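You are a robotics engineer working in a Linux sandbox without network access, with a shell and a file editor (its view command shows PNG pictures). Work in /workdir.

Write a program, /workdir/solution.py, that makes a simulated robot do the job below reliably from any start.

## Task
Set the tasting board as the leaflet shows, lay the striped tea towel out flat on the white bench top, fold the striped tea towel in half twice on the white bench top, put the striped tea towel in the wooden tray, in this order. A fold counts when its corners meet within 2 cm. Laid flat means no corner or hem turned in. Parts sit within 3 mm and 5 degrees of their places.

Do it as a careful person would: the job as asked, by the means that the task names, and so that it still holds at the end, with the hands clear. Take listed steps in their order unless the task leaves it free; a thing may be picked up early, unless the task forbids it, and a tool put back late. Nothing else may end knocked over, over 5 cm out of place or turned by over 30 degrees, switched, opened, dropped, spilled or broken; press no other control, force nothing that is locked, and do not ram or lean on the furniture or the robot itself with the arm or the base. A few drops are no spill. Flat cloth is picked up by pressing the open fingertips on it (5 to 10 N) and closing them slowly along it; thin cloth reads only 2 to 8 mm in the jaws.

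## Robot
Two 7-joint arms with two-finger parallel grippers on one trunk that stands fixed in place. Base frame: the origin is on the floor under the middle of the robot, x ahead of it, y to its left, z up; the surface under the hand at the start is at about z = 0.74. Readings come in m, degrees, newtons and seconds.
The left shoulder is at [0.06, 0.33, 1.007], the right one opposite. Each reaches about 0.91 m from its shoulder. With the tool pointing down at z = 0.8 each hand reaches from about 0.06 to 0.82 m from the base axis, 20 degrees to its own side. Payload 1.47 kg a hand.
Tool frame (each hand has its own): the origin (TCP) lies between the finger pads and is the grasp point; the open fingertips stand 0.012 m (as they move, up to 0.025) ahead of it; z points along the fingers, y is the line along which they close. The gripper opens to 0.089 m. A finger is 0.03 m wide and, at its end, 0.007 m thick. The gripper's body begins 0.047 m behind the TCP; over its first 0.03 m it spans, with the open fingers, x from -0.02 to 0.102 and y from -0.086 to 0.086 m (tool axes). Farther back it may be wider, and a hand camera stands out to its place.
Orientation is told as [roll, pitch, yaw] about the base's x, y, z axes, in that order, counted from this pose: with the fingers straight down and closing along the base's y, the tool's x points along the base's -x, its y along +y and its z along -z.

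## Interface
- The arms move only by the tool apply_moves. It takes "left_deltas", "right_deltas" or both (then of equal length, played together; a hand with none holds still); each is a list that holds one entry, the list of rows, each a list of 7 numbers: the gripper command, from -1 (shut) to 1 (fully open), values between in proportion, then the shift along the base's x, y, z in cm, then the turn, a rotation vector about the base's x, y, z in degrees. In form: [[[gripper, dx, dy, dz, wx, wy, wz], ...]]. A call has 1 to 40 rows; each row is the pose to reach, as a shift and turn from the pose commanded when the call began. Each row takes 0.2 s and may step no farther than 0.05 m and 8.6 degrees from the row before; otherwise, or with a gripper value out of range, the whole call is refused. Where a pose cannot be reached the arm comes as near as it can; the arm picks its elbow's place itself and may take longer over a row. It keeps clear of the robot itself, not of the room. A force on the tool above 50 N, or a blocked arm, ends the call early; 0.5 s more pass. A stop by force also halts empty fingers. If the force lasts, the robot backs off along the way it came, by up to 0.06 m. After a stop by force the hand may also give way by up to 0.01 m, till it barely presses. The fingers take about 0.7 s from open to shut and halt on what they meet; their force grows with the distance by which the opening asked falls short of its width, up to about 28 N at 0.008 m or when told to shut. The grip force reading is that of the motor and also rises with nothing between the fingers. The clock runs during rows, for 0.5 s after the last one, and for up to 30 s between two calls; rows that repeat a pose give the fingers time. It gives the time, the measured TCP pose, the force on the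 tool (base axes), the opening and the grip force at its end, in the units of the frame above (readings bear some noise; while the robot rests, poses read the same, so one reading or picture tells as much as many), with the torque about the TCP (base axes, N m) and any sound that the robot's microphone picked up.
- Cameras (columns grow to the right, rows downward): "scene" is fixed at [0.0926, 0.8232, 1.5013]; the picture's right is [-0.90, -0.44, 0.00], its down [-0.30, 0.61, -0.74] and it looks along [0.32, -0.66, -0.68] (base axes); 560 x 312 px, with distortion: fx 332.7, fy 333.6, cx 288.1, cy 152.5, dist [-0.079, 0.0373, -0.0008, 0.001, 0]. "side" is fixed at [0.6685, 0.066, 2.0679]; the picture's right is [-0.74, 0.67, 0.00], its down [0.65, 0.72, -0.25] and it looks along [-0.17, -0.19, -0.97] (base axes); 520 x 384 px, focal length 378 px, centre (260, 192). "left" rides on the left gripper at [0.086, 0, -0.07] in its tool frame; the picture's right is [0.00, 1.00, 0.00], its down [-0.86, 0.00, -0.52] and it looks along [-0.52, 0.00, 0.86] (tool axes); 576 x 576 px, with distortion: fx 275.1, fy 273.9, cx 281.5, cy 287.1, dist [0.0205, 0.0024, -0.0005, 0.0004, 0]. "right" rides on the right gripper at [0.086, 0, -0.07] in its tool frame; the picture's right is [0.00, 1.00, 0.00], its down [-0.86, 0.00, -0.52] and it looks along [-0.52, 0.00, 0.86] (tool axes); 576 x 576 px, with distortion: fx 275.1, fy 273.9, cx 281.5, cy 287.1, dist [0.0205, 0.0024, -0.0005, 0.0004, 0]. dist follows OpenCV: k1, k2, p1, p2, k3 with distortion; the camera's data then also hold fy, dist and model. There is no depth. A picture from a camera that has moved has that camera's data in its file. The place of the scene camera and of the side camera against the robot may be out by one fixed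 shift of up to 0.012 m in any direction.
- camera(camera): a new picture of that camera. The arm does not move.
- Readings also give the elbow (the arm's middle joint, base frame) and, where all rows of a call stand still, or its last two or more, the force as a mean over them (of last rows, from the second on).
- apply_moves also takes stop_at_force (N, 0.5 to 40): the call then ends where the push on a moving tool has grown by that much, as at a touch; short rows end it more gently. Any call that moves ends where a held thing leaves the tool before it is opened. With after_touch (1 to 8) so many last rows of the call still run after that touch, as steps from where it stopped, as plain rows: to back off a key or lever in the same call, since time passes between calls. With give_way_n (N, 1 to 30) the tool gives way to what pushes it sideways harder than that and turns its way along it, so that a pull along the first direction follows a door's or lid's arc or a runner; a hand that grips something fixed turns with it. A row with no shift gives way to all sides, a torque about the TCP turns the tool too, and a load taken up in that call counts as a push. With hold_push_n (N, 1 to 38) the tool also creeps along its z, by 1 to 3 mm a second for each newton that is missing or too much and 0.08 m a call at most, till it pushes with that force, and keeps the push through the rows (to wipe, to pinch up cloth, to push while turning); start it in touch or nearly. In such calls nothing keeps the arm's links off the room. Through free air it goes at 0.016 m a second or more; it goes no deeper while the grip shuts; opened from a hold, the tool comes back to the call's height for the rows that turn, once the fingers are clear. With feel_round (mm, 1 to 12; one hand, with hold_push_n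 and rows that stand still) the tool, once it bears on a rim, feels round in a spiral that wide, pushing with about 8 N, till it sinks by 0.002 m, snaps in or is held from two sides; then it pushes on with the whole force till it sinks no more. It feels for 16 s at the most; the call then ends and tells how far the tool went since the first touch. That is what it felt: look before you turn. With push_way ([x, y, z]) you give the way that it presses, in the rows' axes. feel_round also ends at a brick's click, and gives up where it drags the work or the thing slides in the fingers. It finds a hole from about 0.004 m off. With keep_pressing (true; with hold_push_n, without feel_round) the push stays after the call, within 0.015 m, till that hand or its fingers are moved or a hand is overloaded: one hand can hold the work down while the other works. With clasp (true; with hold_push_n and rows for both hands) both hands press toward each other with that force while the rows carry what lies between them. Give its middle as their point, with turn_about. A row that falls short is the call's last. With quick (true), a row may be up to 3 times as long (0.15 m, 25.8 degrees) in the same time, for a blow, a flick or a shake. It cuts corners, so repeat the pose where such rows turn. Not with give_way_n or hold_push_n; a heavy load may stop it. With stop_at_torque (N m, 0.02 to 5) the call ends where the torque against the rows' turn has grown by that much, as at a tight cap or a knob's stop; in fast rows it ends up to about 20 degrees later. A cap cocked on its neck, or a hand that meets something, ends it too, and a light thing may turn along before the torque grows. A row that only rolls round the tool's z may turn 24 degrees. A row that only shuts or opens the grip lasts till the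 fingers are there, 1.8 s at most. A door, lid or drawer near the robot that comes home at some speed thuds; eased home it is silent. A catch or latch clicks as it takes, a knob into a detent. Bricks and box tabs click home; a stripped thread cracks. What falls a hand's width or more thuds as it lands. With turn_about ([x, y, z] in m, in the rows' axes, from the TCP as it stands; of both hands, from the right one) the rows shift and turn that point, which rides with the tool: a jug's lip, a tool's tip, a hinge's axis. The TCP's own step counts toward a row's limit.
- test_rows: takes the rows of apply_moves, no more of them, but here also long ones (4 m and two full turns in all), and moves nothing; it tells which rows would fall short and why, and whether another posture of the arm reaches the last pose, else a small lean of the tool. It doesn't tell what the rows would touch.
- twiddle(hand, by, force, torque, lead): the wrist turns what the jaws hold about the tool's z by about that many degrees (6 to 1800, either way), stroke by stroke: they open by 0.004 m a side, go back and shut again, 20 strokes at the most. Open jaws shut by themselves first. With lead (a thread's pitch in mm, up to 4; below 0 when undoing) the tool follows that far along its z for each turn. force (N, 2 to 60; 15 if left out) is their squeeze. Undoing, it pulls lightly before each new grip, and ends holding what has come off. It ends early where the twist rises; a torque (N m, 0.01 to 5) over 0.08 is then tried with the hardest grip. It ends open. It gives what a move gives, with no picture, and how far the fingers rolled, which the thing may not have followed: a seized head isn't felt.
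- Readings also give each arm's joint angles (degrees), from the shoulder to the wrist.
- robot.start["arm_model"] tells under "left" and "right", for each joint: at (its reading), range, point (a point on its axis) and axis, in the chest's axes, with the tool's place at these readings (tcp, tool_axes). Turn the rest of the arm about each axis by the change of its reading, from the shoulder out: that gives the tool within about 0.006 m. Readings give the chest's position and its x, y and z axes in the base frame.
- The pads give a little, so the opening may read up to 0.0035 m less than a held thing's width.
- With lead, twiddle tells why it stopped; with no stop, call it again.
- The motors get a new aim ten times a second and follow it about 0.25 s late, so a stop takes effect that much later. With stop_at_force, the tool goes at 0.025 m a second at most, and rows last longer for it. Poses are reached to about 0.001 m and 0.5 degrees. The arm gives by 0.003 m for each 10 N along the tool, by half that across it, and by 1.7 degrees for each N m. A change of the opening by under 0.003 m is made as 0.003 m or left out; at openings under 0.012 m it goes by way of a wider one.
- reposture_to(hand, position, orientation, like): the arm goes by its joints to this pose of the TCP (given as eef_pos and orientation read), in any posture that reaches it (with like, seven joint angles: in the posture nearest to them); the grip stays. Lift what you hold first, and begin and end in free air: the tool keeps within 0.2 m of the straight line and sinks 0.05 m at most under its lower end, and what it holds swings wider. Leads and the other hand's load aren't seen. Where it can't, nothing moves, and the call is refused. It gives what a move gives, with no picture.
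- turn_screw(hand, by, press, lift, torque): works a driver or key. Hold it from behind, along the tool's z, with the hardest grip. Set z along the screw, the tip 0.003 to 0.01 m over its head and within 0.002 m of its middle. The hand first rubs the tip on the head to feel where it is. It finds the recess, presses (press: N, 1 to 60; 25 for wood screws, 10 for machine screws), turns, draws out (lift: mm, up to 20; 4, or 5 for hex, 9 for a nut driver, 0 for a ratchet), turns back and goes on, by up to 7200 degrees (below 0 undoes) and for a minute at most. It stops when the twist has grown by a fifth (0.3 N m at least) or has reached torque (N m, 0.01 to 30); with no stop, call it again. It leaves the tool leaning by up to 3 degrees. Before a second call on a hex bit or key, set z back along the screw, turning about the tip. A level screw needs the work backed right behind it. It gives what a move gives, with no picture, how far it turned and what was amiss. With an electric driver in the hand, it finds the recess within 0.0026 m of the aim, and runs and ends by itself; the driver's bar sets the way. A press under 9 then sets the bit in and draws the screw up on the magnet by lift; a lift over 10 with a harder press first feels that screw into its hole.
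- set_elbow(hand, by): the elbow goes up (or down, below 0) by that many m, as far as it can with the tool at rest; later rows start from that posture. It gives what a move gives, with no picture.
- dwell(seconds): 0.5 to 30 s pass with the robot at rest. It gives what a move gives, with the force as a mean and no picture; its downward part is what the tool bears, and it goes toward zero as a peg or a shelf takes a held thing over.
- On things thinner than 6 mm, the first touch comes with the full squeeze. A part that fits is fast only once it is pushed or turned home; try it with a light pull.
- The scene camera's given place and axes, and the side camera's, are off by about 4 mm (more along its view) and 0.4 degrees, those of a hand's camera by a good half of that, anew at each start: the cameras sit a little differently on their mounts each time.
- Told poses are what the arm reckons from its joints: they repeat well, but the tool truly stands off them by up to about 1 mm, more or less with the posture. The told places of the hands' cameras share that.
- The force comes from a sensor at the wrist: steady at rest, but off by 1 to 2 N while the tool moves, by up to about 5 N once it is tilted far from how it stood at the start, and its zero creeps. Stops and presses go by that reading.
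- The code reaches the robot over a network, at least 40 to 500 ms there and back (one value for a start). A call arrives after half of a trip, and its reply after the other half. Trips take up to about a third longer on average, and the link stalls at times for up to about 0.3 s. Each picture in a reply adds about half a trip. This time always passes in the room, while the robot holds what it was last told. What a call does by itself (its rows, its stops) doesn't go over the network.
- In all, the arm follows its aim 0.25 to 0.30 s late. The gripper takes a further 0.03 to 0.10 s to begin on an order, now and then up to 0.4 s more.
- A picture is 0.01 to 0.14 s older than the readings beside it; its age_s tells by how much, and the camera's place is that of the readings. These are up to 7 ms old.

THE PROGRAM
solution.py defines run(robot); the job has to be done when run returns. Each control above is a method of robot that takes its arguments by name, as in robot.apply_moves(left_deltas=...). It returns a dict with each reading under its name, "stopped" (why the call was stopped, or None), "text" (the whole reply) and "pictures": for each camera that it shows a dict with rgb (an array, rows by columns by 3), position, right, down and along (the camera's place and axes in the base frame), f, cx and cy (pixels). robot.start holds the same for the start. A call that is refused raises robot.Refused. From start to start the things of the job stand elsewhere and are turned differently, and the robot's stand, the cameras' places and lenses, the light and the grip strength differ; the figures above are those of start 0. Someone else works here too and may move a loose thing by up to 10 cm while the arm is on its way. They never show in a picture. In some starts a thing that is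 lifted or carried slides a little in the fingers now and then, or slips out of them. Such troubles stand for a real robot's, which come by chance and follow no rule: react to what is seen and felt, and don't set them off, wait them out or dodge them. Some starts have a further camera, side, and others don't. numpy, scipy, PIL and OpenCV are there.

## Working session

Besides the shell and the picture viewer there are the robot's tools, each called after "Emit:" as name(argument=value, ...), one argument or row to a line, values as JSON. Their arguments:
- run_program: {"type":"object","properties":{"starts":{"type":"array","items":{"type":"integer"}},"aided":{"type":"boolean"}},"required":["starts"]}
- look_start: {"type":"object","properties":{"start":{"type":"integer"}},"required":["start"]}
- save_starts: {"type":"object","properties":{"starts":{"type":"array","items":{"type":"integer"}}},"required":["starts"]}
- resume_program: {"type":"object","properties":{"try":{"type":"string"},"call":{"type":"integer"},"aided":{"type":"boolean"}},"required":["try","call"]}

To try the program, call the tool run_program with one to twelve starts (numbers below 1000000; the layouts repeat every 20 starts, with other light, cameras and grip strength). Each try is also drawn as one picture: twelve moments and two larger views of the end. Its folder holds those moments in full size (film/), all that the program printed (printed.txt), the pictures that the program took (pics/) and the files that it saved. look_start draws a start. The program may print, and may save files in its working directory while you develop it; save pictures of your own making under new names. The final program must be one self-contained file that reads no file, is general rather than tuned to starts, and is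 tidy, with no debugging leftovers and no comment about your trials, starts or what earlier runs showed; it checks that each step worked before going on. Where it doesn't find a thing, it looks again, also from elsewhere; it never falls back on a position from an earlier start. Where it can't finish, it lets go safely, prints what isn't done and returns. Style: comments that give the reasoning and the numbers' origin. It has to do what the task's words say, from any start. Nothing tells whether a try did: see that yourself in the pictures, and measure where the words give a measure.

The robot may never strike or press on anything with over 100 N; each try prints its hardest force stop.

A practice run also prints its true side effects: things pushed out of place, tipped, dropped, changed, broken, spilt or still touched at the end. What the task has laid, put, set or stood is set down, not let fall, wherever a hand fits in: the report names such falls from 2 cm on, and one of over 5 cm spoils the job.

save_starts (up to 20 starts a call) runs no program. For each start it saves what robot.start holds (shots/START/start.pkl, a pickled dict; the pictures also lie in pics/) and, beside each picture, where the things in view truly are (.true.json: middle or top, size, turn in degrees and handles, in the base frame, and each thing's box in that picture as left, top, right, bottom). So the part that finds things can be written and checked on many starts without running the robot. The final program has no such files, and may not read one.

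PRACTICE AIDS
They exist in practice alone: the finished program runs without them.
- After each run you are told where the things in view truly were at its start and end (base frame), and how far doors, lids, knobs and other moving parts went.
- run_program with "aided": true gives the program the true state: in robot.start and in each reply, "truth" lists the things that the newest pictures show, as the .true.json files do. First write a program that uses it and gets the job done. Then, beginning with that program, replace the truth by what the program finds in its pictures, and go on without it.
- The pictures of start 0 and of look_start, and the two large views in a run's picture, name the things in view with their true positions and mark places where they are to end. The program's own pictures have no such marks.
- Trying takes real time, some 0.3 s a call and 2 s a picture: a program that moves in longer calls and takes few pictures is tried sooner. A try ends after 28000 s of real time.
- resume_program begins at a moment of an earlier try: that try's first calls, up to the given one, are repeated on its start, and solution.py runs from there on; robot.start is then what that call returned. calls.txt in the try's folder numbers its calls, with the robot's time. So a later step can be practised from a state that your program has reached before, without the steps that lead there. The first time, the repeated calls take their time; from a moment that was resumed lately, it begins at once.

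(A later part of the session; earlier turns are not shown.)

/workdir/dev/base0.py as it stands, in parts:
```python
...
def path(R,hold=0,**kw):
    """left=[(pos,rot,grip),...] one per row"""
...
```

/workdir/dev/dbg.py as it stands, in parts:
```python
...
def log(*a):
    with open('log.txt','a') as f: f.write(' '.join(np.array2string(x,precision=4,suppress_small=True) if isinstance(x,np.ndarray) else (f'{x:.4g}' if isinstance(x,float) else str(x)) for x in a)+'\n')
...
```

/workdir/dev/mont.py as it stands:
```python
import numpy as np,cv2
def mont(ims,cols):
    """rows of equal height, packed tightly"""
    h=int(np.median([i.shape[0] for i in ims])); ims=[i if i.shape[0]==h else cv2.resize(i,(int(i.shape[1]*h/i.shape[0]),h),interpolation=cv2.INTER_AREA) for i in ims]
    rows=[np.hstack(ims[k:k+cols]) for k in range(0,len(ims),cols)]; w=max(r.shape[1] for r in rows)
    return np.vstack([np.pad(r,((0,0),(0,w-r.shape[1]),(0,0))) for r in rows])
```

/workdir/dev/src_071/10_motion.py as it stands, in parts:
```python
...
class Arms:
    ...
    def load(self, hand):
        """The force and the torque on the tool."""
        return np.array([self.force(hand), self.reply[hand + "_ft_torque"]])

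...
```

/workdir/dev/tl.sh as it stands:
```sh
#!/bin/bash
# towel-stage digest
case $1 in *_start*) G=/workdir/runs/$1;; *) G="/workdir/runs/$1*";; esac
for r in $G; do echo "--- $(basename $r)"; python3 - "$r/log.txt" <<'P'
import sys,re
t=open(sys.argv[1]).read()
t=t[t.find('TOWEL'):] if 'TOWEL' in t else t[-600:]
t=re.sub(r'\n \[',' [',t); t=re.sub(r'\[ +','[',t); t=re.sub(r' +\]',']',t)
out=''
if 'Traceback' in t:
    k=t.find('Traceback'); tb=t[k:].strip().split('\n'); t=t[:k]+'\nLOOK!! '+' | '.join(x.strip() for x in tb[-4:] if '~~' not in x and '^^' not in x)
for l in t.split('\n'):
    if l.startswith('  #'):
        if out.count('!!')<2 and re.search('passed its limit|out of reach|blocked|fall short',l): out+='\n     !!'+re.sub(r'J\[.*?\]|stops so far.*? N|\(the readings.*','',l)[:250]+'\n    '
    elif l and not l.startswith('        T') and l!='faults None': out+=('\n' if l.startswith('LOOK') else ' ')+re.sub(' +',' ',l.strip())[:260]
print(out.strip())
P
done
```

```bash
cd /workdir && cat dev/rs.sh dev/vw.py; ls runs/073_start14/ | head -80 | tr '\n' ' '; for r in runs/0[3-7]*_start8; do n=$(grep -c . $r/log.txt 2>/dev/null); echo "$r $(grep -E '^(RES|pinched|scooped)' $r/log.txt 2>/dev/null| cut -c1-42 | tr '\n' ';' | cut -c1-260)"; done
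```

```text
#!/bin/bash
# digest + montage of the last run
cd /workdir; R=$(ls -d runs/* | tail -1 | sed 's/runs.//; s/_start.*//'); date +%T; dev/tl.sh $R | sed 's/corners \[[^]]*\]/\n  C/g; s/ call [0-9]*//; s/ d\[[^]]*\] z\[[^]]*\] area [0-9.]*//' | grep -v "^TOWEL\|^---"; python3 dev/vw.py $R ${1:-6} ${2:-0.85} "${@:3}" 2>/dev/null
#!/usr/bin/env python3
"""vw.py RUN cols scale names... -> v/a.jpg"""
import cv2,sys,glob,os,re
sys.path.insert(0,'/workdir/dev')
from mont import mont
runs=[]
for a in sys.argv[1].split(','):
    runs+=sorted(glob.glob('/workdir/runs/'+a+('' if '_start' in a else '_*')),key=lambda r:int(re.findall(r'start(\d+)',r)[0]))
cols=int(sys.argv[2]); sc=float(sys.argv[3])
ims=[]
for run in runs:
  for n in sys.argv[4:]:
    for f in sorted(glob.glob(run+'/'+n+'.png')+glob.glob(run+'/'+n+'.jpg')):
        im=cv2.resize(cv2.imread(f),None,fx=sc,fy=sc,interpolation=cv2.INTER_AREA if sc<1 else cv2.INTER_CUBIC)
        cv2.putText(im,re.findall(r'start(\d+)',run)[0]+' '+os.path.basename(f)[:-4],(3,14),0,0.5,(0,0,255),1); ims.append(im)
cv2.imwrite(os.environ.get('O','/workdir/v/a.jpg'),mont(ims,cols),[1,88])
bench.pkl c003_right.pkl c005_left.pkl c007_left.pkl c009_left.pkl c011_left.pkl c013_left.pkl c015_left.pkl c017_left.pkl c022_left.pkl c028_left.pkl c031_left.pkl c036_left.pkl c042_left.pkl c044_left.pkl c049_left.pkl c055_left.pkl c058_left.pkl c063_left.pkl c069_left.pkl c072_left.pkl c077_left.pkl c083_left.pkl c092_right.pkl c101_right.pkl c114_right.pkl c129_right.pkl c139_right.pkl c141_right.pkl c143_right.pkl c145_right.pkl c155_right.pkl c172_right.pkl c176_left.pkl c177_right.pkl c180_left.pkl c181_right.pkl c197_right.pkl c199_right.pkl c202_right.pkl c215_right.pkl c217_right.pkl calls.txt film film.png log.txt o01.jpg o02.jpg o03.jpg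 o04.jpg o05.jpg o06.jpg o07.jpg o08.jpg o09.jpg pics printed.txt solution.py z32l.jpg z32r.jpg zc1.jpg zc2.jpg runs/031_start8 pinched 0.0052;pinched 0.0043;pinched 0.0032;pinched 0.0041;pinched 0.0035;
runs/032_start8 pinched 0.0075;pinched 0.0128;pinched 0.0032;pinched 0.0029;pinched 0.0032;pinched 0.0029 0.0029;RES f1 pairs 6 8 all 296 fit [196. 292.] b;pinched 0.0055;RES f2 pairs 6 16 all 30 fit [158. 195.] b;pinched 0.0049;RES tray pairs 8 12 all 24 fit [161. 195.];
runs/033_start8 RES f1 pairs 6 8 all 296 fit [196. 292.] b;
runs/034_start8 RES f1 pairs 6 8 all 296 fit [196. 292.] b;pinched 0.0116 0.0052;RES f2 pairs 183 8 all 215 fit [149. 196.];
runs/035_start8 RES f1 pairs 6 8 all 296 fit [196. 292.] b;pinched 0.0119 0.0107;RES f2 pairs 125 120 all 155 fit [175. 224;
runs/036_start8 RES f1 pairs 6 8 all 296 fit [196. 292.] b;
runs/037_start8 RES f1 pairs 6 8 all 296 fit [196. 292.] b;pinched 0.0081 0.0041;RES f2 pairs 21 44 all 68 fit [149. 196.] ;
runs/038_start8 RES f1 pairs 6 8 all 296 fit [196. 292.] b;RES f2 pairs 4 23 all 23 fit [145. 197.] b;
runs/039_start8 RES f1 pairs 6 8 all 296 fit [196. 292.] b;RES f2 pairs 30 24 all 44 fit [143. 200.] ;
runs/040_start8 RES f1 pairs 6 8 all 296 fit [196. 292.] b;
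runs/041_start8 RES f1 pairs 6 8 all 296 fit [196. 292.] b;
runs/042_start8 RES f1 pairs 6 8 all 296 fit [196. 292.] b;
runs/043_start8 RES f1 pairs 6 8 all 296 fit [196. 292.] b;
runs/044_start8 pinched 0.0029 0.0029;RES f1 pairs 9 5 all 296 fit [196. 291.] b;pinched 0.0023 0.0032;RES f2 pairs 84 52 all 120 fit [174. 195.];
runs/045_start8 RES f1 pairs 6 8 all 296 fit [196. 292.] b;pinched 0.0029;pinched 0.0041 0.0041;RES f2 pairs 9 61 all 69 fit [140. 198.] b;
runs/046_start8 RES f1 pairs 6 8 all 296 fit [196. 292.] b;
runs/047_start8 RES f1 pairs 6 8 all 296 fit [196. 292.] b;pinched 0 0.0035;pinched 0;pinched 0.0017;RES f2 pairs 4 1 all 82 fit [158. 209.] bo;
runs/048_start8 RES f1 pairs 6 8 all 296 fit [196. 292.] b;pinched 0.0032 0.0035;RES f2 pairs 7 3 all 14 fit [143. 194.] bo;
runs/049_start8 pinched 0.0107;pinched 0.0107;pinched 0.0049;pinched 0.0029;pinched 0.0075;pinched 0.0043;pinched 0.0107;pinched 0.0041;pinched 0.0107;pinched 0.0023;pinched 0.0035;pinched 0.0052;pinched 0.0041;pinched 0.0113;
runs/050_start8 
runs/051_start8 RES f1 pairs 6 8 all 296 fit [196. 292.] b;
runs/052_start8 RES f1 pairs 6 8 all 296 fit [196. 292.] b;scooped 0.0084;scooped 0.0029;scooped 0.0081;scooped 0.0084;scooped 0.0067;scooped 0.0067;
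runs/053_start8 RES f1 pairs 6 8 all 296 fit [196. 292.] b;scooped 0.022 0.0223;RES f2 pairs 218 9 all 218 fit [161. 196.];
runs/054_start8 RES f1 pairs 6 8 all 296 fit [196. 292.] b;scooped 0.02 0.02;RES f2 pairs 225 12 all 225 fit [159. 197.;
runs/055_start8 RES f1 pairs 6 8 all 296 fit [196. 292.] b;scooped 0.0096 0.0087;RES f2 pairs 22 7 all 22 fit [152. 195.] b;
runs/056_start8 pinched 0.0029 0.0029;RES f1 pairs 5 4 all 295 fit [194. 292.] b;scooped 0.0023;scooped 0.0023;RES f2 pairs 129 4 all 146 fit [156. 197.];scooped 0.0043;RES tray pairs 93 184 all 184 fit [180. 20;
runs/057_start8 pinched 0.0032 0.0029;RES f1 pairs 6 7 all 296 fit [196. 291.] b;scooped 0.0081 0.0043;RES f2 pairs 30 7 all 30 fit [150. 195.] b;scooped 0.0072;RES tray pairs 36 11 all 36 fit [154. 187.;
runs/058_start8 pinched 0.0029 0.0029;RES f1 pairs 6 7 all 296 fit [196. 291.] b;scooped 0.0125 0.0049;RES f2 pairs 32 7 all 34 fit [153. 198.] b;scooped 0.0075;RES tray pairs 25 16 all 39 fit [155. 196.;
runs/059_start8 pinched 0.0029 0.0029;RES f1 pairs 8 6 all 296 fit [196. 292.] b;scooped 0.0093;pinched 0.0041;RES f2 pairs 12 16 all 85 fit [140. 191.] ;scooped 0.0093;RES tray pairs 14 22 all 51 fit [145. 186.;
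runs/060_start8 pinched 0.0029 0.0029;RES f1 pairs 8 7 all 296 fit [196. 292.] b;scooped 0.0125 0.0067;RES f2 pairs 204 8 all 255 fit [195. 210.];scooped 0.0029;RES tray pairs 286 104 all 344 fit [141. 2;
runs/061_start8 pinched 0.0029 0.0029;RES f1 pairs 6 7 all 296 fit [196. 291.] b;scooped 0.0081 0.0049;RES f2 pairs 10 39 all 63 fit [152. 202.] ;scooped 0.0075;RES tray pairs 21 39 all 54 fit [166. 198.;
runs/062_start8 pinched 0.0029 0.0029;RES f1 pairs 8 8 all 295 fit [196. 292.] b;scooped 0.0128 0.0081;RES f2 pairs 68 7 all 96 fit [159. 196.] b;scooped 0.0116;RES tray pairs 21 12 all 46 fit [147. 192.;
runs/063_start8 pinched 0.0029 0.0023;RES f1 pairs 7 8 all 295 fit [196. 291.] b;scooped 0.0107;RES f2 pairs 12 8 all 85 fit [156. 196.] b;
runs/064_start8 pinched 0.0029 0.0029;RES f1 pairs 6 7 all 297 fit [196. 292.] b;pinched 0.0032;pinched 0.0043;pinched 0.0087;pinched 0.0041;pinched 0.0041;pinched 0.0148 0.0061;RES f2 pairs 8 11 all 29 fit [140. 206.] b;
runs/065_start8 pinched 0.0029 0.0029;RES f1 pairs 7 7 all 296 fit [196. 291.] b;pinched 0.0043;pinched 0.0116;RES f2 pairs 92 30 all 92 fit [148. 199.] ;
runs/066_start8 pinched 0.0029 0.0029;RES f1 pairs 8 6 all 295 fit [196. 291.] b;pinched 0.0035;pinched 0.0067;RES f2 pairs 17 31 all 35 fit [143. 198.] ;scooped 0.0093;RES tray pairs 15 51 all 58 fit [143. 139.;
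runs/067_start8 pinched 0.0029 0.0023;RES f1 pairs 8 9 all 295 fit [196. 291.] b;pinched 0.0049 0.0049;RES f2 pairs 8 13 all 18 fit [142. 196.] b;
runs/068_start8 pinched 0.0029 0.0029;RES f1 pairs 8 7 all 295 fit [196. 291.] b;pinched 0.0052 0.0041;RES f2 pairs 13 8 all 19 fit [139. 195.] b;scooped 0.0093;RES tray pairs 17 13 all 22 fit [141. 194.;
runs/069_start8 pinched 0.0029 0.0029;RES f1 pairs 8 7 all 295 fit [196. 291.] b;pinched 0.0049 0.0043;RES f2 pairs 13 11 all 15 fit [140. 197.] ;
runs/070_start8 pinched 0.0029 0.0029;RES f1 pairs 8 8 all 296 fit [196. 291.] b;pinched 0.0052 0.0041;RES f2 pairs 11 11 all 16 fit [140. 197.] ;scooped 0.0081;RES tray pairs 13 8 all 21 fit [140. 198.];
runs/071_start8 pinched 0.0032 0.0029;RES f1 pairs 6 7 all 295 fit [196. 291.] b;pinched 0.0087 0.0049;RES f2 pairs 19 9 all 20 fit [140. 199.] b;scooped 0.0055;RES tray pairs 14 4 all 16 fit [143. 202.];
runs/072_start8 scooped 0.0075;scooped 0.0017;
```

```bash
cd /workdir && python3 dev/vw.py 073_start13,073_start14,073_start4,073_start15,073_start16,073_start18,073_start0 4 0.85 z32l z32r
```

```text
(no output)
```

View /workdir/v/a.jpg

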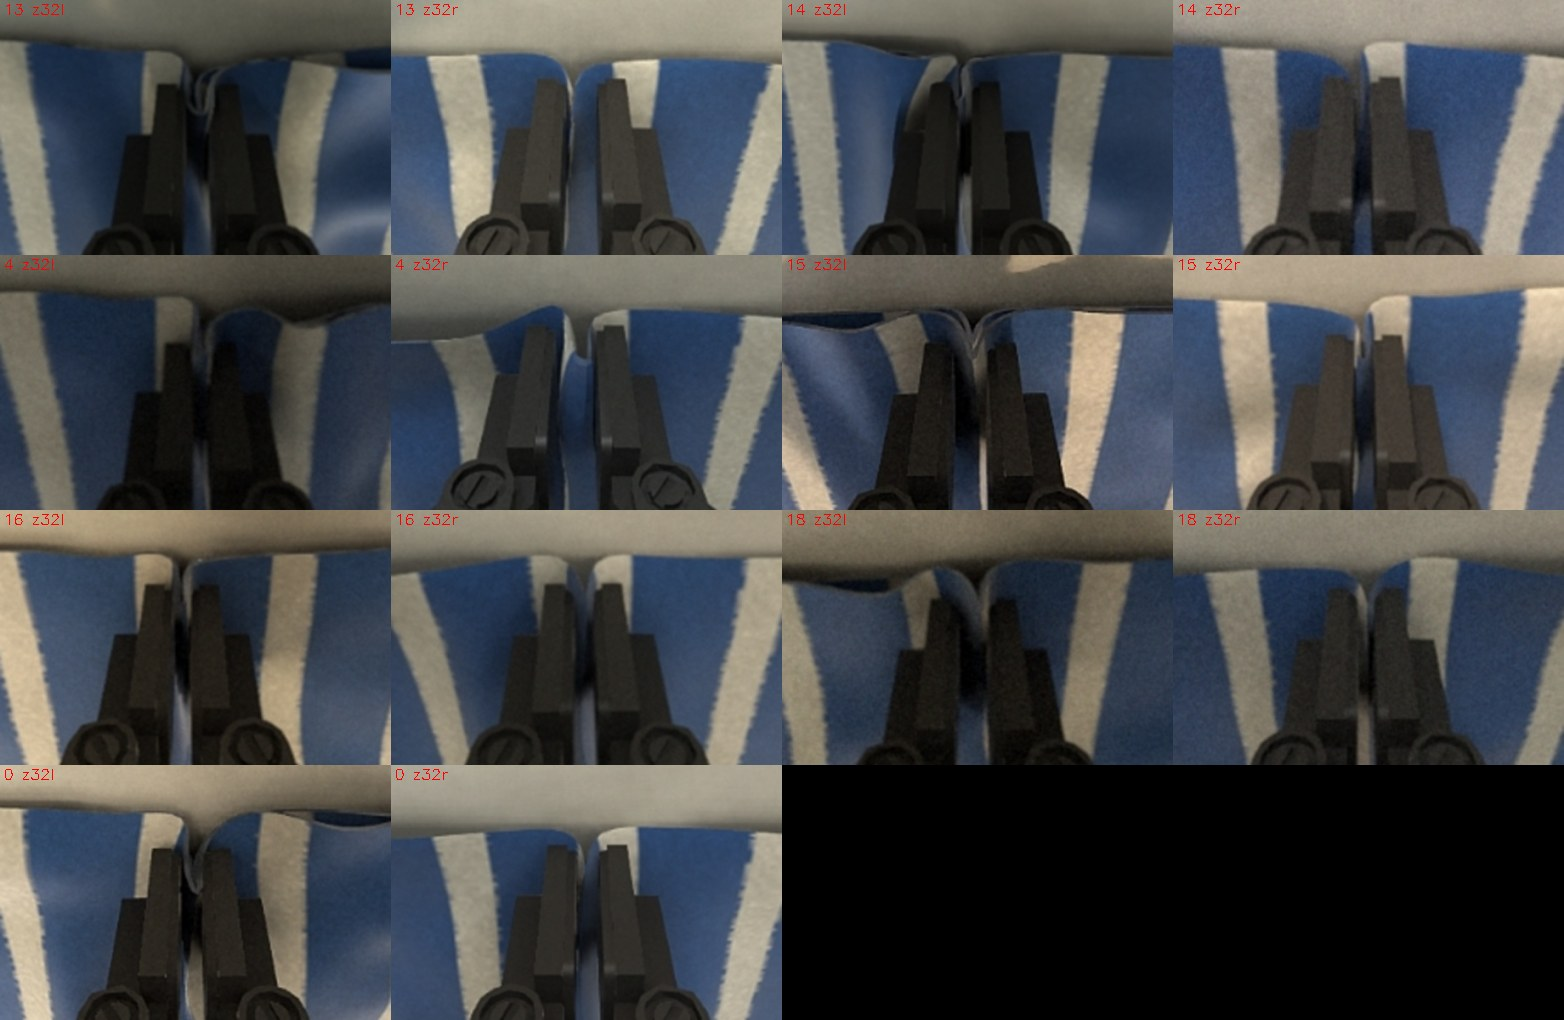

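```bash
cd /workdir && for r in 034 035 036 037 038 039 040 041 042 043 044 045 046 047 048 064 065 066 067; do echo "== $r"; sed -n '/^RES f1/,/^RES f2/p' runs/${r}_start8/log.txt | grep -B1 "hold_push" | grep -v "^--" | sed -E 's/ J\[[^]]*\]//g; s/\[0\.[0-9]+, -?0\.[0-9]+, (0\.[0-9]+)\]/z\1/g; s/^ +#[0-9]+ [0-9.]+s\/[0-9]+ apply//' | cut -c1-170 | head -4; done; tail -5 runs/073_start14/calls.txt | cut -c1-300
```

```text
== 034
  l n8 z0.782 [3.1, 7.0, -119.7] F[-1.0, 0.3, -1.1] g0.0539/0.0 r n8 z0.7821 [-3.1, -7.0, 60.5] F[-0.4, -0.2, -0.1] g0.0536/0.0 
 {'hold_push_n': 6} l n14 z0.7672 [3.6, 6.8, -119.8] F[-2.7, 0.5, 5.3] g0.0116/20.8 r n14 z0.7685 [-3.1, -7.2, 60.7] F[-1.6, 1.2, 6.2] g0.0052/4.5 
== 035
  l n8 z0.7779 [0.0, 0.0, -119.9] F[-0.9, 0.3, -1.1] g0.058/0.0 r n8 z0.7783 [0.2, 0.0, 60.5] F[-0.5, -0.5, -0.1] g0.0577/0.0 
 {'hold_push_n': 8} l n15 z0.7671 [0.6, 0.1, -120.0] F[-2.3, 1.0, 7.6] g0.0119/20.5 r n15 z0.7671 [-0.4, -0.1, 60.5] F[-1.2, -0.5, 9.5] g0.0107/18.9 
== 036
  l n8 z0.7784 [0.0, 0.2, -119.6] F[-0.9, 0.3, -1.0] g0.056/0.1 
 {'hold_push_n': 7} l n12 z0.7669 [0.5, -0.1, -119.6] F[-0.8, 0.4, 6.5] g0.0043/21.0 
  #8 camera left
 {'hold_push_n': 5} l n9 z0.7634 [0.3, 0.2, -119.6] F[-1.1, 0.7, 4.5] g0.0568/0.7 
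== 037
  l n3 z0.7725 [0.1, 0.3, -119.9] F[-0.8, 0.3, -1.0] g0.058/0.1 r n3 z0.7724 [0.1, -0.1, 60.4] F[-0.3, -0.2, -0.2] g0.0577/0.3 
 {'hold_push_n': 7} l n12 z0.7672 [0.6, 0.1, -119.8] F[-1.9, -0.3, 6.4] g0.0081/18.7 r n12 z0.767 [-0.2, -0.2, 60.4] F[-0.3, 0.2, 7.4] g0.0041/20.7 
== 038
  l n9 z0.7624 [-0.1, 0.0, -119.7] F[-0.7, 0.3, -1.1] g0.08/0.2 r n9 z0.7618 [0.1, 0.0, 60.3] F[-0.3, -0.2, 0.1] g0.0795/0.0 
 {'hold_push_n': 7} l n12 z0.7672 [0.5, 0.0, -119.7] F[-1.0, 0.5, 7.4] g0.0255/2.3 r n12 z0.7673 [-0.3, -0.3, 60.3] F[-0.9, 0.5, 6.8] g0.0249/0.6 
   corners [ 0.542 -0.062  0.746] (-103,61,2) (105,-56,4) (105,-62,-1) (-105,57,-4)
 {'hold_push_n': 7} l n12 z0.767 [0.4, 0.2, -119.8] F[-2.5, 1.0, 6.8] g0.0043/21.1 r n12 z0.7667 [-0.3, -0.2, 60.4] F[-1.4, 0.2, 6.7] g0.0049/6.9 
== 039
  l n9 z0.762 [0.1, 0.1, -119.8] F[-0.9, 0.3, -0.8] g0.08/0.2 r n9 z0.7623 [-0.2, 0.2, 60.3] F[-0.5, -0.4, -0.2] g0.0795/0.0 
 {'hold_push_n': 7} l n12 z0.7671 [0.7, 0.1, -119.9] F[-0.3, 0.3, 6.8] g0.0244/0.8 r n12 z0.7673 [-0.3, -0.3, 60.6] F[-0.7, 0.8, 7.3] g0.0232/0.7 
   corners [ 0.542 -0.062  0.746] (-103,60,2) (104,-55,3) (103,-61,-2) (-104,56,-5)
 {'hold_push_n': 7} l n12 z0.7674 [0.0, -0.1, -119.5] F[-2.6, 1.1, 8.0] g0.0113/21.1 r n12 z0.7672 [0.3, 0.1, 60.3] F[-0.4, 0.4, 7.2] g0.0128/19.6 
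== 040
== 041
== 042
d 0.1838 e 0
 {'hold_push_n': 7} l n13 z0.7671 [0.5, 0.0, -119.6] F[-2.4, 0.8, 7.9] g0.0119/20.8 r n13 z0.7672 [-0.3, -0.2, 60.4] F[0.5, -0.1, 6.0] g0.0113/21.1 
d 0.1103 e 0.005
 {'hold_push_n': 7} l n13 z0.7678 [0.4, -0.2, -120.0] F[-1.5, 1.4, 8.1] g0.0084/9.1 r n13 z0.7669 [-0.5, -0.3, 60.0] F[-0.1, -0.1, 6.8] g0.0061/4.3 
== 043
  l n9 z0.7684 [0.1, 0.4, -119.7] F[-0.9, 0.3, -0.9] g0.06/0.1 r n9 z0.7683 [0.2, 0.0, 60.4] F[-0.5, -0.4, -0.2] g0.0597/0.0 
 {'hold_push_n': 7} l n11 z0.7671 [0.4, -0.1, -119.7] F[-2.3, 0.8, 7.8] g0.0232/1.9 r n11 z0.7672 [-0.2, 0.0, 60.5] F[-0.8, 0.3, 6.8] g0.0244/3.0 
  l n2 z0.766 [0.1, -0.1, -119.7] F[-1.6, 1.0, 1.8] g0.0455/0.1 r n2 z0.7663 [0.0, 0.3, 60.5] F[-0.3, -0.3, 0.3] g0.0447/0.0 
 {'hold_push_n': 7} l n9 z0.7671 [0.5, 0.1, -119.6] F[-2.1, 1.6, 7.0] g0.0232/1.7 r n9 z0.7671 [-0.1, -0.2, 60.3] F[-0.7, 0.7, 6.7] g0.0229/0.6 
== 044
  #24 camera left
 {'hold_push_n': 7} l n12 z0.766 [0.5, -0.4, -120.1] F[-2.1, 0.7, 7.2] g0.0023/6.3 r n12 z0.7664 [0.1, -0.3, 60.1] F[0.4, 1.2, 5.5] g0.0032/3.1 
== 045
  l n8 z0.7743 [0.1, 0.2, -119.6] F[-0.8, 0.3, -1.0] g0.0467/0.0 
 {'hold_push_n': 7} l n12 z0.7664 [0.7, 0.1, -119.7] F[-1.0, 0.5, 6.5] g0.0029/20.6 
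  #19 camera left
 {'hold_push_n': 7} l n12 z0.7674 [0.1, -0.2, -119.8] F[-0.8, 0.4, 6.6] g0.0041/20.6 r n12 z0.7667 [0.1, -0.3, 60.6] F[-0.3, 0.7, 6.1] g0.0041/6.8 
== 046
  l n9 z0.7682 [0.1, 0.2, -119.6] F[-0.8, 0.2, -1.1] g0.0499/0.0 
 {'hold_push_n': 2} l n8 z0.7622 [0.1, 0.1, -119.6] F[-1.03, 0.65, 0.59] g0.0505/0.7 
== 047
  l n9 z0.7683 [0.2, 0.2, -119.9] F[-0.7, 0.3, -1.0] g0.0499/0.1 
 {'hold_push_n': 2} l n10 z0.7621 [0.1, 0.1, -119.9] F[-1.35, 0.66, 0.71] g0.0505/1.0 
  #20 camera left
 {'hold_push_n': 7} l n12 z0.7638 [0.2, -0.1, -119.7] F[-4.0, 2.2, 8.0] g0.0/16.8 r n12 z0.7666 [-0.3, -0.4, 60.3] F[0.3, -0.6, 5.9] g0.0035/21.0 
== 048
  l n9 z0.7684 [-0.1, 0.1, -119.6] F[-0.7, 0.2, -1.0] g0.0499/0.0 
 {'hold_push_n': 2} l n10 z0.7622 [0.1, -0.1, -119.7] F[-1.37, 0.14, 0.75] g0.0499/0.2 
  #24 camera left
 {'hold_push_n': 7} l n12 z0.7655 [0.4, -0.2, -119.8] F[-1.1, 0.7, 6.4] g0.0032/3.7 r n12 z0.7666 [-0.2, -0.4, 60.4] F[-0.7, -0.4, 8.2] g0.0035/21.1 
== 064
  r n8 z0.7803 [0.0, -0.1, -120.1] F[-0.7, -0.2, -0.3] g0.0516/0.0 
 {'hold_push_n': 7} r n12 z0.7664 [0.3, 0.2, -120.2] F[-0.1, -0.1, 5.7] g0.0032/21.2 
  r n4 z0.7732 [-0.4, -0.3, -119.8] F[-0.5, -0.1, 0.1] g0.0519/0.2 
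 {'hold_push_n': 7} r n12 z0.7667 [-0.1, 0.2, -120.0] F[-0.4, -0.8, 7.1] g0.0043/21.0 
== 065
  l n1 z0.7978 [-0.2, 0.1, -120.4] F[-1.0, 0.4, -1.4] g0.0516/0.1 
 {'hold_push_n': 7} r n12 z0.7668 [0.3, -0.3, 59.6] F[-0.5, -0.2, 8.1] g0.0043/21.1 
  l n4 z0.7762 [-0.1, 0.1, -120.4] F[-0.9, 0.4, -0.8] g0.0516/0.2 
 {'hold_push_n': 7} l n12 z0.7674 [0.5, -0.2, -120.4] F[-2.2, 1.1, 7.1] g0.0116/20.6 
== 066
  l n8 z0.8149 [-0.1, 0.0, -120.2] F[-0.9, 0.4, -1.1] g0.0557/0.1 r n8 z0.7803 [0.1, 0.0, 59.7] F[-0.6, -0.4, -0.3] g0.0557/0.1 
 {'hold_push_n': 7} r n12 z0.7668 [0.1, -0.1, 59.7] F[-0.4, -0.6, 7.7] g0.0035/3.2 
  #27 camera left
 {'hold_push_n': 7} l n12 z0.7671 [0.5, -0.1, -120.2] F[-1.0, 0.7, 6.7] g0.0067/6.8 
== 067
  l n6 z0.776 [-0.1, -0.1, -119.6] F[-0.9, 0.4, -1.0] g0.0516/0.0 r n6 z0.7763 [0.0, 0.3, 60.5] F[-0.4, 0.2, 0.2] g0.0516/0.1 
 {'hold_push_n': 8} l n14 z0.7669 [0.4, 0.0, -119.9] F[-1.4, 1.0, 9.1] g0.0049/21.2 r n14 z0.767 [-0.4, -0.6, 60.3] F[-0.9, 0.5, 7.4] g0.0049/20.8 
213 516.7 s apply_moves
214 519.3 s apply_moves
215 519.6 s camera
216 522.6 s apply_moves
217 522.9 s camera
```

```bash
cd /workdir && for k in 14 16 0; do sed -n '/^RES f1/,/^RES f2/p' runs/073_start$k/log.txt | grep -B1 "hold_push" | cut -c1-420; done; python3 - <<'E'
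import pickle,glob
for k in (13,14,4,15,16,18,0):
    L=open(f'/workdir/runs/073_start{k}/log.txt').read().split('RES f1')[1].split('\n')
    i=[j for j,l in enumerate(L) if l.startswith('pinched')][0]
    n=[l for l in L[i:] if 'camera left' in l][0].split()[0][1:]
    r=pickle.load(open(f'/workdir/runs/073_start{k}/c{int(n):03d}_left.pkl','rb'))['r']
    print(k,L[i],*[(h,r[h+'_force'],r[h+'_ft_torque'],r[h+'_orientation']) for h in('left','right')])
E
```

```text
  #178 422.4s/723 apply  l n6 [0.5436, -0.0995, 0.7769] [0.3, 0.1, -119.4] F[0.1, -0.1, 0.2] g0.0515/0.0 J[23, 50, 26, 79, -24, 55, 115] r n6 [0.4659, -0.2343, 0.7762] [0.3, 0.3, 60.7] F[0.6, 0.2, 0.6] g0.0515/0.1 J[27, 11, -14, 139, 5, 29, 128] 
  #179 436.8s/772 apply {'hold_push_n': 8} l n14 [0.5445, -0.1018, 0.7676] [0.4, 0.3, -119.2] F[0.3, -0.9, 7.5] g0.0028/7.6 J[24, 51, 25, 78, -24, 54, 115] r n14 [0.468, -0.2321, 0.7681] [-0.1, 0.1, 60.5] F[-0.1, 1.2, 8.2] g0.0036/7.6 J[28, 13, -13, 139, 6, 28, 128] 
  #180 385.0s/663 apply  l n6 [0.5928, -0.0963, 0.7757] [0.1, -0.3, -119.3] F[0.7, -0.2, -0.3] g0.0519/0.1 J[41, 55, -5, 64, 5, 59, 96] r n6 [0.5165, -0.2285, 0.7757] [0.3, 0.1, 61.2] F[-0.3, 0.1, 0.1] g0.0517/0.0 J[32, 19, -19, 128, 12, 33, 122] 
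  #181 395.2s/710 apply {'hold_push_n': 8} l n14 [0.5936, -0.0978, 0.7679] [0.4, -0.2, -119.2] F[-0.3, -0.2, 8.0] g0.0043/9.3 J[41, 56, -5, 64, 5, 58, 96] r n14 [0.5189, -0.2276, 0.7671] [0.1, -0.4, 61.2] F[-1.3, 0.5, 8.8] g0.0048/27.8 J[31, 21, -19, 128, 13, 32, 121] 
  #295 724.4s/1531 apply  l n6 [0.5195, -0.1506, 0.7763] [-0.1, 0.1, -119.4] F[0.4, -0.3, 0.0] g0.0522/0.1 J[41, 51, 7, 72, -7, 56, 110] r n6 [0.4413, -0.2821, 0.7767] [-0.1, 0.2, 60.4] F[0.4, 0.2, -0.2] g0.0522/0.0 J[-18, 6, 25, 146, -6, 27, 131] 
  #296 734.4s/1566 apply {'hold_push_n': 8} l n14 [0.5208, -0.1528, 0.7675] [0.1, 0.0, -119.5] F[-0.6, 0.1, 8.2] g0.0056/18.3 J[41, 52, 7, 71, -7, 55, 110] r n14 [0.444, -0.2812, 0.767] [-0.4, -0.3, 60.7] F[-0.6, 0.9, 7.8] g0.0056/5.5 J[-18, 8, 24, 146, -8, 25, 132] Traceback (most recent call last):
  File "<stdin>", line 7, in <module>
KeyError: 'left_force'
```

```bash
cd /workdir && cp -r src dev/src_073 && cat > solution.py <<'E'
import time
def run(robot):
    t=time.time()
    for _ in range(1): robot.dwell(seconds=10)
    print(t%10000,time.time()%10000)
E
```

```text
(no output)
```

Emit:
resume_program(
  try="073_start13",
  call=2,
  aided=true,
)

```text
start 13: the program ran to its end; ended at 20 s after 1 calls; force stops 0; side effects: none; picture: runs/074_start13/film.png
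truly, at the start (base frame, m): tasting board middle [0.631, 0.199, 0.749], turned -5.0 degrees; brewing cup middle [0.652, 0.419, 0.768], turned 30.0 degrees; china lid middle [0.712, 0.511, 0.754], turned -106.0 degrees; tasting bowl middle [0.485, 0.395, 0.759], turned -62.0 degrees; tasting bowl middle [0.459, 0.487, 0.759], turned -19.0 degrees; tasting bowl middle [0.446, 0.115, 0.759], turned -171.0 degrees; striped tea towel middle [0.6, -0.014, 0.757], its own corners [[0.501, -0.031, 0.741], [0.583, -0.05, 0.741], [0.686, 0.082, 0.741], [0.561, 0.1, 0.741]], 26% lying open; white bench top top [0.696, -0.01, 0.74], turned -90.0 degrees; towel tray top [0.536, -0.37, 0.745], turned -90.0 degrees; wooden tray middle [0.536, -0.37, 0.752], turned -90.0 degrees
truly, at the end (base frame, m): tasting board middle [0.631, 0.199, 0.749], turned -5.0 degrees; brewing cup middle [0.652, 0.419, 0.768], turned 30.0 degrees; china lid middle [0.712, 0.511, 0.754], turned -106.0 degrees; tasting bowl middle [0.485, 0.395, 0.759], turned -62.0 degrees; tasting bowl middle [0.459, 0.487, 0.759], turned -19.0 degrees; tasting bowl middle [0.446, 0.115, 0.759], turned -171.0 degrees; striped tea towel middle [0.6, -0.014, 0.757], its own corners [[0.501, -0.031, 0.741], [0.583, -0.05, 0.741], [0.686, 0.082, 0.741], [0.561, 0.1, 0.741]], 26% lying open; white bench top top [0.696, -0.01, 0.74], turned -90.0 degrees; towel tray top [0.536, -0.37, 0.745], turned -90.0 degrees; wooden tray middle [0.536, -0.37, 0.752], turned -90.0 degrees
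2289.188285589218 2294.3716735839844
```

Emit:
resume_program(
  try="073_start14",
  call=2,
  aided=true,
)

```text
start 14: the program ran to its end; ended at 16 s after 1 calls; force stops 0; side effects: none; picture: runs/075_start14/film.png
truly, at the start (base frame, m): tasting board middle [0.574, 0.12, 0.749], turned -62.0 degrees; brewing cup middle [0.542, 0.282, 0.768], turned 51.0 degrees; china lid middle [0.384, 0.382, 0.754], turned -15.0 degrees; tasting bowl middle [0.373, 0.283, 0.759], turned 93.0 degrees; tasting bowl middle [0.666, 0.305, 0.759], turned 22.0 degrees; tasting bowl middle [0.397, -0.005, 0.759], turned -37.0 degrees; striped tea towel middle [0.534, -0.127, 0.759], its own corners [[0.448, -0.13, 0.741], [0.516, -0.167, 0.741], [0.669, -0.044, 0.741], [0.539, -0.015, 0.742]], 23% lying open; white bench top top [0.646, -0.11, 0.74], turned -90.0 degrees; towel tray top [0.486, -0.47, 0.745], turned -90.0 degrees; wooden tray middle [0.486, -0.47, 0.752], turned -90.0 degrees
truly, at the end (base frame, m): tasting board middle [0.574, 0.12, 0.749], turned -62.0 degrees; brewing cup middle [0.542, 0.282, 0.768], turned 51.0 degrees; china lid middle [0.384, 0.382, 0.754], turned -15.0 degrees; tasting bowl middle [0.373, 0.283, 0.759], turned 93.0 degrees; tasting bowl middle [0.666, 0.305, 0.759], turned 22.0 degrees; tasting bowl middle [0.397, -0.005, 0.759], turned -37.0 degrees; striped tea towel middle [0.534, -0.127, 0.759], its own corners [[0.448, -0.13, 0.741], [0.516, -0.167, 0.741], [0.669, -0.044, 0.741], [0.539, -0.015, 0.742]], 23% lying open; white bench top top [0.646, -0.11, 0.74], turned -90.0 degrees; towel tray top [0.486, -0.47, 0.745], turned -90.0 degrees; wooden tray middle [0.486, -0.47, 0.752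], turned -90.0 degrees
2328.077506542206 2333.152915239334
```

```bash
cd /workdir; cat runs/074*/printed.txt runs/075*/printed.txt
```

```text
2289.188285589218 2294.3716735839844
2328.077506542206 2333.152915239334
```

```bash
cd /workdir && python3 - <<'E'
import cv2,glob,sys
sys.path.insert(0,'dev')
from mont import mont
ims=[]
for k in (15,18,16,0):
    fs=sorted(glob.glob(f'runs/073_start{k}/o*.jpg'))[-2:]
    for f in fs:
        im=cv2.imread(f); h,w=im.shape[:2]; im=im[h//2-190:h//2+190,w//2-200:w//2+200].copy(); cv2.putText(im,str(k),(3,20),0,0.7,(0,0,255),2); ims.append(im)
cv2.imwrite('v/a.jpg',mont(ims,4),[1,88])
E
for k in 15 18 16 0; do sed -n '/^RES f2/,/^RES tray/p' runs/073_start$k/log.txt | grep -A2 "hold_push" | sed -E 's/ J\[[^]]*\]//g' | cut -c1-200 | grep -v "^--"; done
```

```text
  #218 519.1s/923 apply {'hold_push_n': 16} r n10 [0.449, -0.0832, 0.7645] [3.9, 0.1, -114.6] F[-5.05, -2.21, 12.97] g0.054/4.2 
  #219 522.7s/941 apply {'hold_push_n': 16} r n14 [0.4673, -0.0875, 0.7675] [15.7, 0.6, -114.3] F[-4.3, 1.8, 13.7] g0.0072/21.4 
scooped 0.0072
  #220 526.0s/955 apply  r n12 [0.5281, -0.1252, 0.9175] [-0.2, -0.7, -114.6] F[0.0, 0.5, -0.4] g0.0048/16.2 
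  #257 653.3s/1341 apply {'hold_push_n': 16} r n10 [0.4571, -0.0843, 0.7636] [4.1, 0.1, -119.3] F[-4.26, -2.63, 12.94] g0.054/5.8 
  #258 657.1s/1353 apply {'hold_push_n': 16} r n14 [0.4748, -0.0902, 0.7667] [15.7, 0.8, -119.2] F[-3.3, 2.1, 14.0] g0.0079/22.7 
scooped 0.0079
  #259 660.3s/1366 apply  r n12 [0.5327, -0.133, 0.9177] [-0.2, -0.4, -119.8] F[0.9, 0.0, -0.7] g0.0043/27.5 
  #208 447.7s/869 apply {'hold_push_n': 16} r n10 [0.5228, -0.1353, 0.7624] [5.1, 0.3, -120.2] F[-1.83, -0.25, 11.13] g0.054/4.6 
  #209 451.3s/884 apply {'hold_push_n': 16} r n14 [0.5365, -0.1405, 0.7686] [15.7, 0.6, -120.3] F[-3.3, 2.5, 14.8] g0.0108/28.1 
stop 0.0108
  #210 453.1s/892 apply {'hold_push_n': 16} r n6 [0.5391, -0.1444, 0.7684] [15.7, 0.5, -120.1] F[-3.5, 3.4, 16.0] g0.0108/27.3 
scooped 0.0108
  #211 456.8s/907 apply  r n12 [0.5908, -0.1833, 0.9157] [0.1, -1.3, -120.3] F[-0.2, 0.4, -0.2] g0.0108/27.9 
  #323 793.5s/1699 apply {'hold_push_n': 16} r n10 [0.4599, -0.1931, 0.7639] [3.7, 0.0, -120.5] F[-4.72, -2.42, 13.23] g0.0536/4.6 stops so far: 1 
  #324 797.6s/1710 apply {'hold_push_n': 16} r n14 [0.4758, -0.1993, 0.767] [15.0, 0.2, -120.3] F[-6.1, 2.7, 13.9] g0.0109/25.3 stops so far: 1 
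scooped 0.0109
  #325 800.7s/1722 apply  r n12 [0.5356, -0.242, 0.9196] [0.0, -0.3, -120.8] F[0.5, 0.0, -0.6] g0.0105/24.7 stops so far: 1 
```

View /workdir/v/a.jpg

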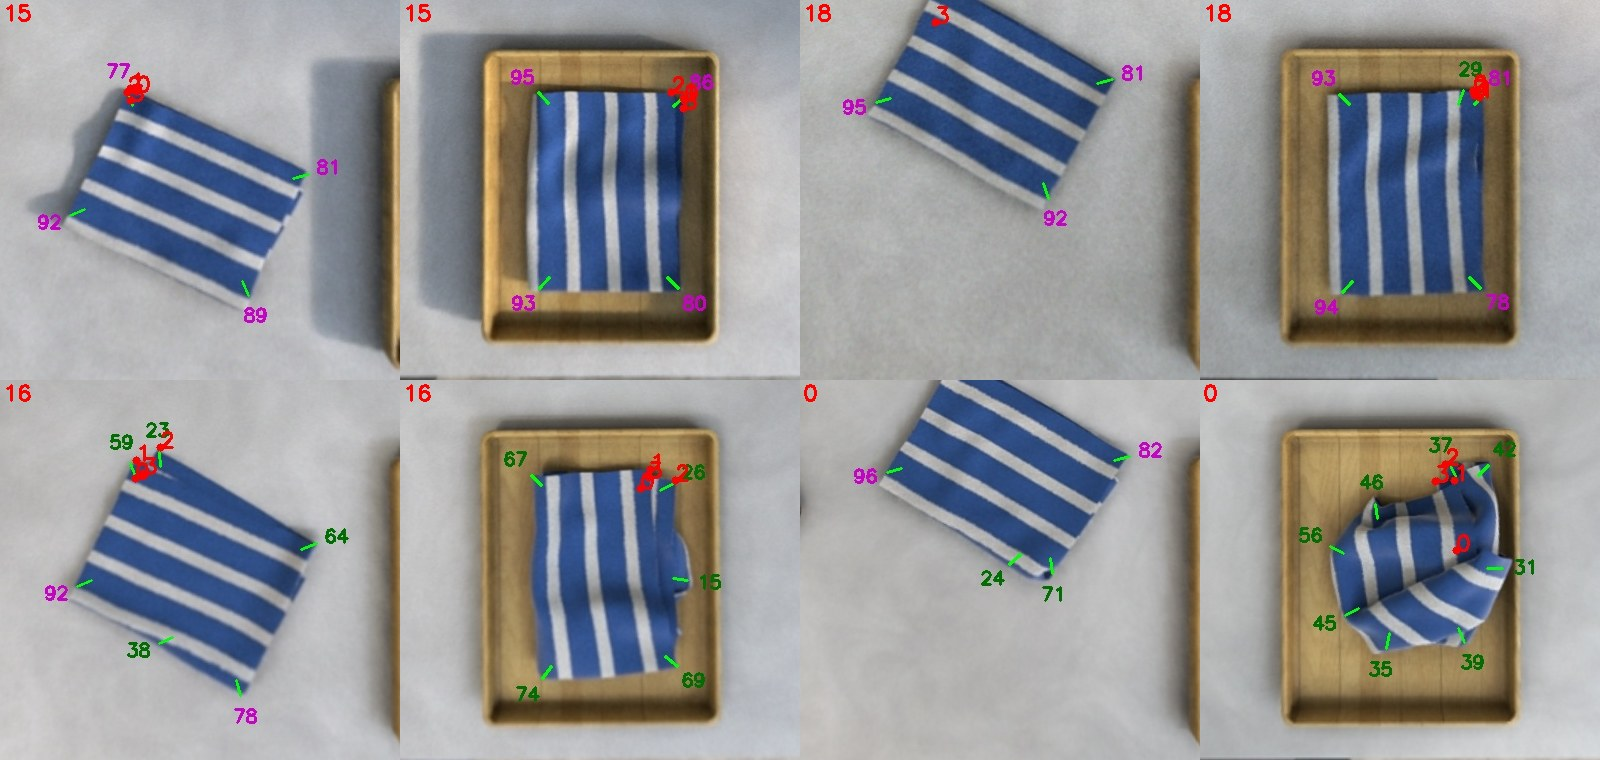

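```bash
cd /workdir && cat dev/r14.py dev/bb.sh dev/_p.py; sed -n '/^track/,/^own/p' runs/073_start16/log.txt | cut -c1-120 | tail -22; grep mount runs/073_start16/log.txt
```

```text
def run(robot):
    S=Spy(robot); A=Arms(S); B=Bench(A); load_bench(B,BENCH_DATA); save_bench(B); A.mount['right']=np.array([-0.001,0.0004,-0.0002,-0.0018,-0.0004,0.0004])
    PAR.update(push=16,push2=8,lag=2,gaps=(0.052,0.052),ends=(0.019,0.021),track=((0.235,0.15),(0.21,0.118),(0.15,0.108),(0.048,0.035),(0.013,0.008),(0.0,0.008)),strip3=0.045,carry=0); PAR.update(EXP)
    try:
        W=TowelSpreader(B); log('TOWEL call',S.n,'origin',W.origin,'mid',W.middle)
        F=TowelFolder(W); H=W.hands
        v=W.look()
        if v.area>0.08: F.fold_first(v.quadrangle()); v=W.look()
        if v.area>0.045:
            report(W,v,'f1'); way=F.fold_second(v); v=W.look()
        else: way=direction(240)
        report(W,v,'f2')
        if not PAR['carry']: return
        F.carry(v.rectangle(),way)
        v=W.see('right',B.tray.xy,1.05); dlook(W,v); report(W,v,'tray')
    except Exception as e:
        import traceback; log(traceback.format_exc())
#!/bin/bash
# bb.sh RUN -> dev/_bench.py
echo "BENCH_DATA='$(base64 -w0 /workdir/runs/$1/bench.pkl)'" > /workdir/dev/_bench.py
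EXP=dict(roll=40,carry=1,track=((0.26,0.14),(0.245,0.124),(0.17,0.114),(0.14,0.098),(0.048,0.03),(0.013,0.006),(0.0,0.006)),strip3=0.04,thick=0.0045,endc=0.062,rollc=40,trackc=((0.21,0.15),(0.19,0.115),(0.11,0.105),(0.095,0.08),(0.04,0.03),(0.012,0.008),(0,0.008)),smooth=[((-0.045,0),90,3),((-0.045,-0.045),90,3),((0.02,-0.07),0,3),((-0.025,-0.07),0,3)])
stop 0.0108
  #210 453.1s/892 apply {'hold_push_n': 16} r n6 [0.5391, -0.1444, 0.7684] [15.7, 0.5, -120.1] F[-3.5, 3.4, 16.0] g0.010
scooped 0.0108
  #211 456.8s/907 apply  r n12 [0.5908, -0.1833, 0.9157] [0.1, -1.3, -120.3] F[-0.2, 0.4, -0.2] g0.0108/27.9 J[-3, 19, 2
  #212 461.2s/922 apply  r n19 [0.5393, -0.6124, 0.9217] [40.0, 0.2, -179.1] F[-0.1, 0.2, -0.2] g0.0104/28.2 J[-14, 12, 
  #213 462.4s/926 apply  r n3 [0.5395, -0.6119, 0.9219] [39.9, 0.2, -179.1] F[-0.04, 0.27, -0.09] g0.0104/28.0 J[-14, 12
  #214 463.6s/929 apply  r n3 [0.5394, -0.612, 0.9205] [39.9, 0.2, -179.1] F[-0.12, 0.21, 0.13] g0.0104/28.2 J[-14, 12, 
  #215 464.7s/932 apply  r n3 [0.5395, -0.6121, 0.9214] [40.0, 0.2, -179.1] F[-0.15, 0.14, 0.18] g0.0104/27.2 J[-14, 12,
LOOK hanging (-60,-9,13) (27,-6,59) (16,5,33) (16,9,56)
0.0104
  #216 468.9s/946 apply  r n18 [0.5373, -0.4017, 0.7801] [39.9, 0.2, -179.1] F[-0.2, 0.1, 0.3] g0.0104/28.0 J[1, 25, 5, 
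  #217 470.1s/950 apply  r n2 [0.5373, -0.4017, 0.7801] [39.9, 0.2, -179.1] F[-0.18, 0.15, 0.31] g0.0204/0.0 J[1, 25, 5,
  #218 472.3s/953 apply  r n8 [0.5371, -0.3616, 0.8503] [39.9, 0.2, -179.1] F[-0.5, 0.0, 0.2] g0.0204/0.0 J[3, 17, 8, 11
LOOK off (-13,9,6) (-3,-10,20) (22,2,17) (-5,-2,16)
  #219 473.1s/954 apply  r n1 [0.5368, -0.3618, 0.8706] [39.9, 0.2, -179.1] F[-0.4, 0.3, -0.1] g0.0204/0.1 J[3, 15, 8, 1
  #220 475.4s/956 apply  r n9 [0.5618, -0.4669, 1.0503] [0.2, 0.2, -179.9] F[-0.15, 0.22, 0.39] g0.0883/0.1 J[-15, 7, 0,
  #221 camera right
LOOK 9 call 221 open 0.24 top 0.778 d[21 27 27 14 36 8] z[6 20 17 16] area 0.02768 
RES tray pairs 17 27 all 38 fit [137. 199.] box [155. 204.]
   corners [ 0.628 -0.521  0.755] (-9,13,-9) (10,3,5) (-1,-22,2) (2,5,1)
  #222 478.1s/958 apply  r n9 [0.6055, -0.54, 0.8305] [0.2, 0.2, -180.0] F[-0.05, 0.13, 0.07] g0.0883/0.1 J[-19, 30, -1,
  #223 camera right
mount [ 0.0019  0.0013 -0.0002  0.0014  0.0012  0.0007]
mount [-0.0019  0.0004  0.0014 -0.0038  0.0086  0.0035]
```

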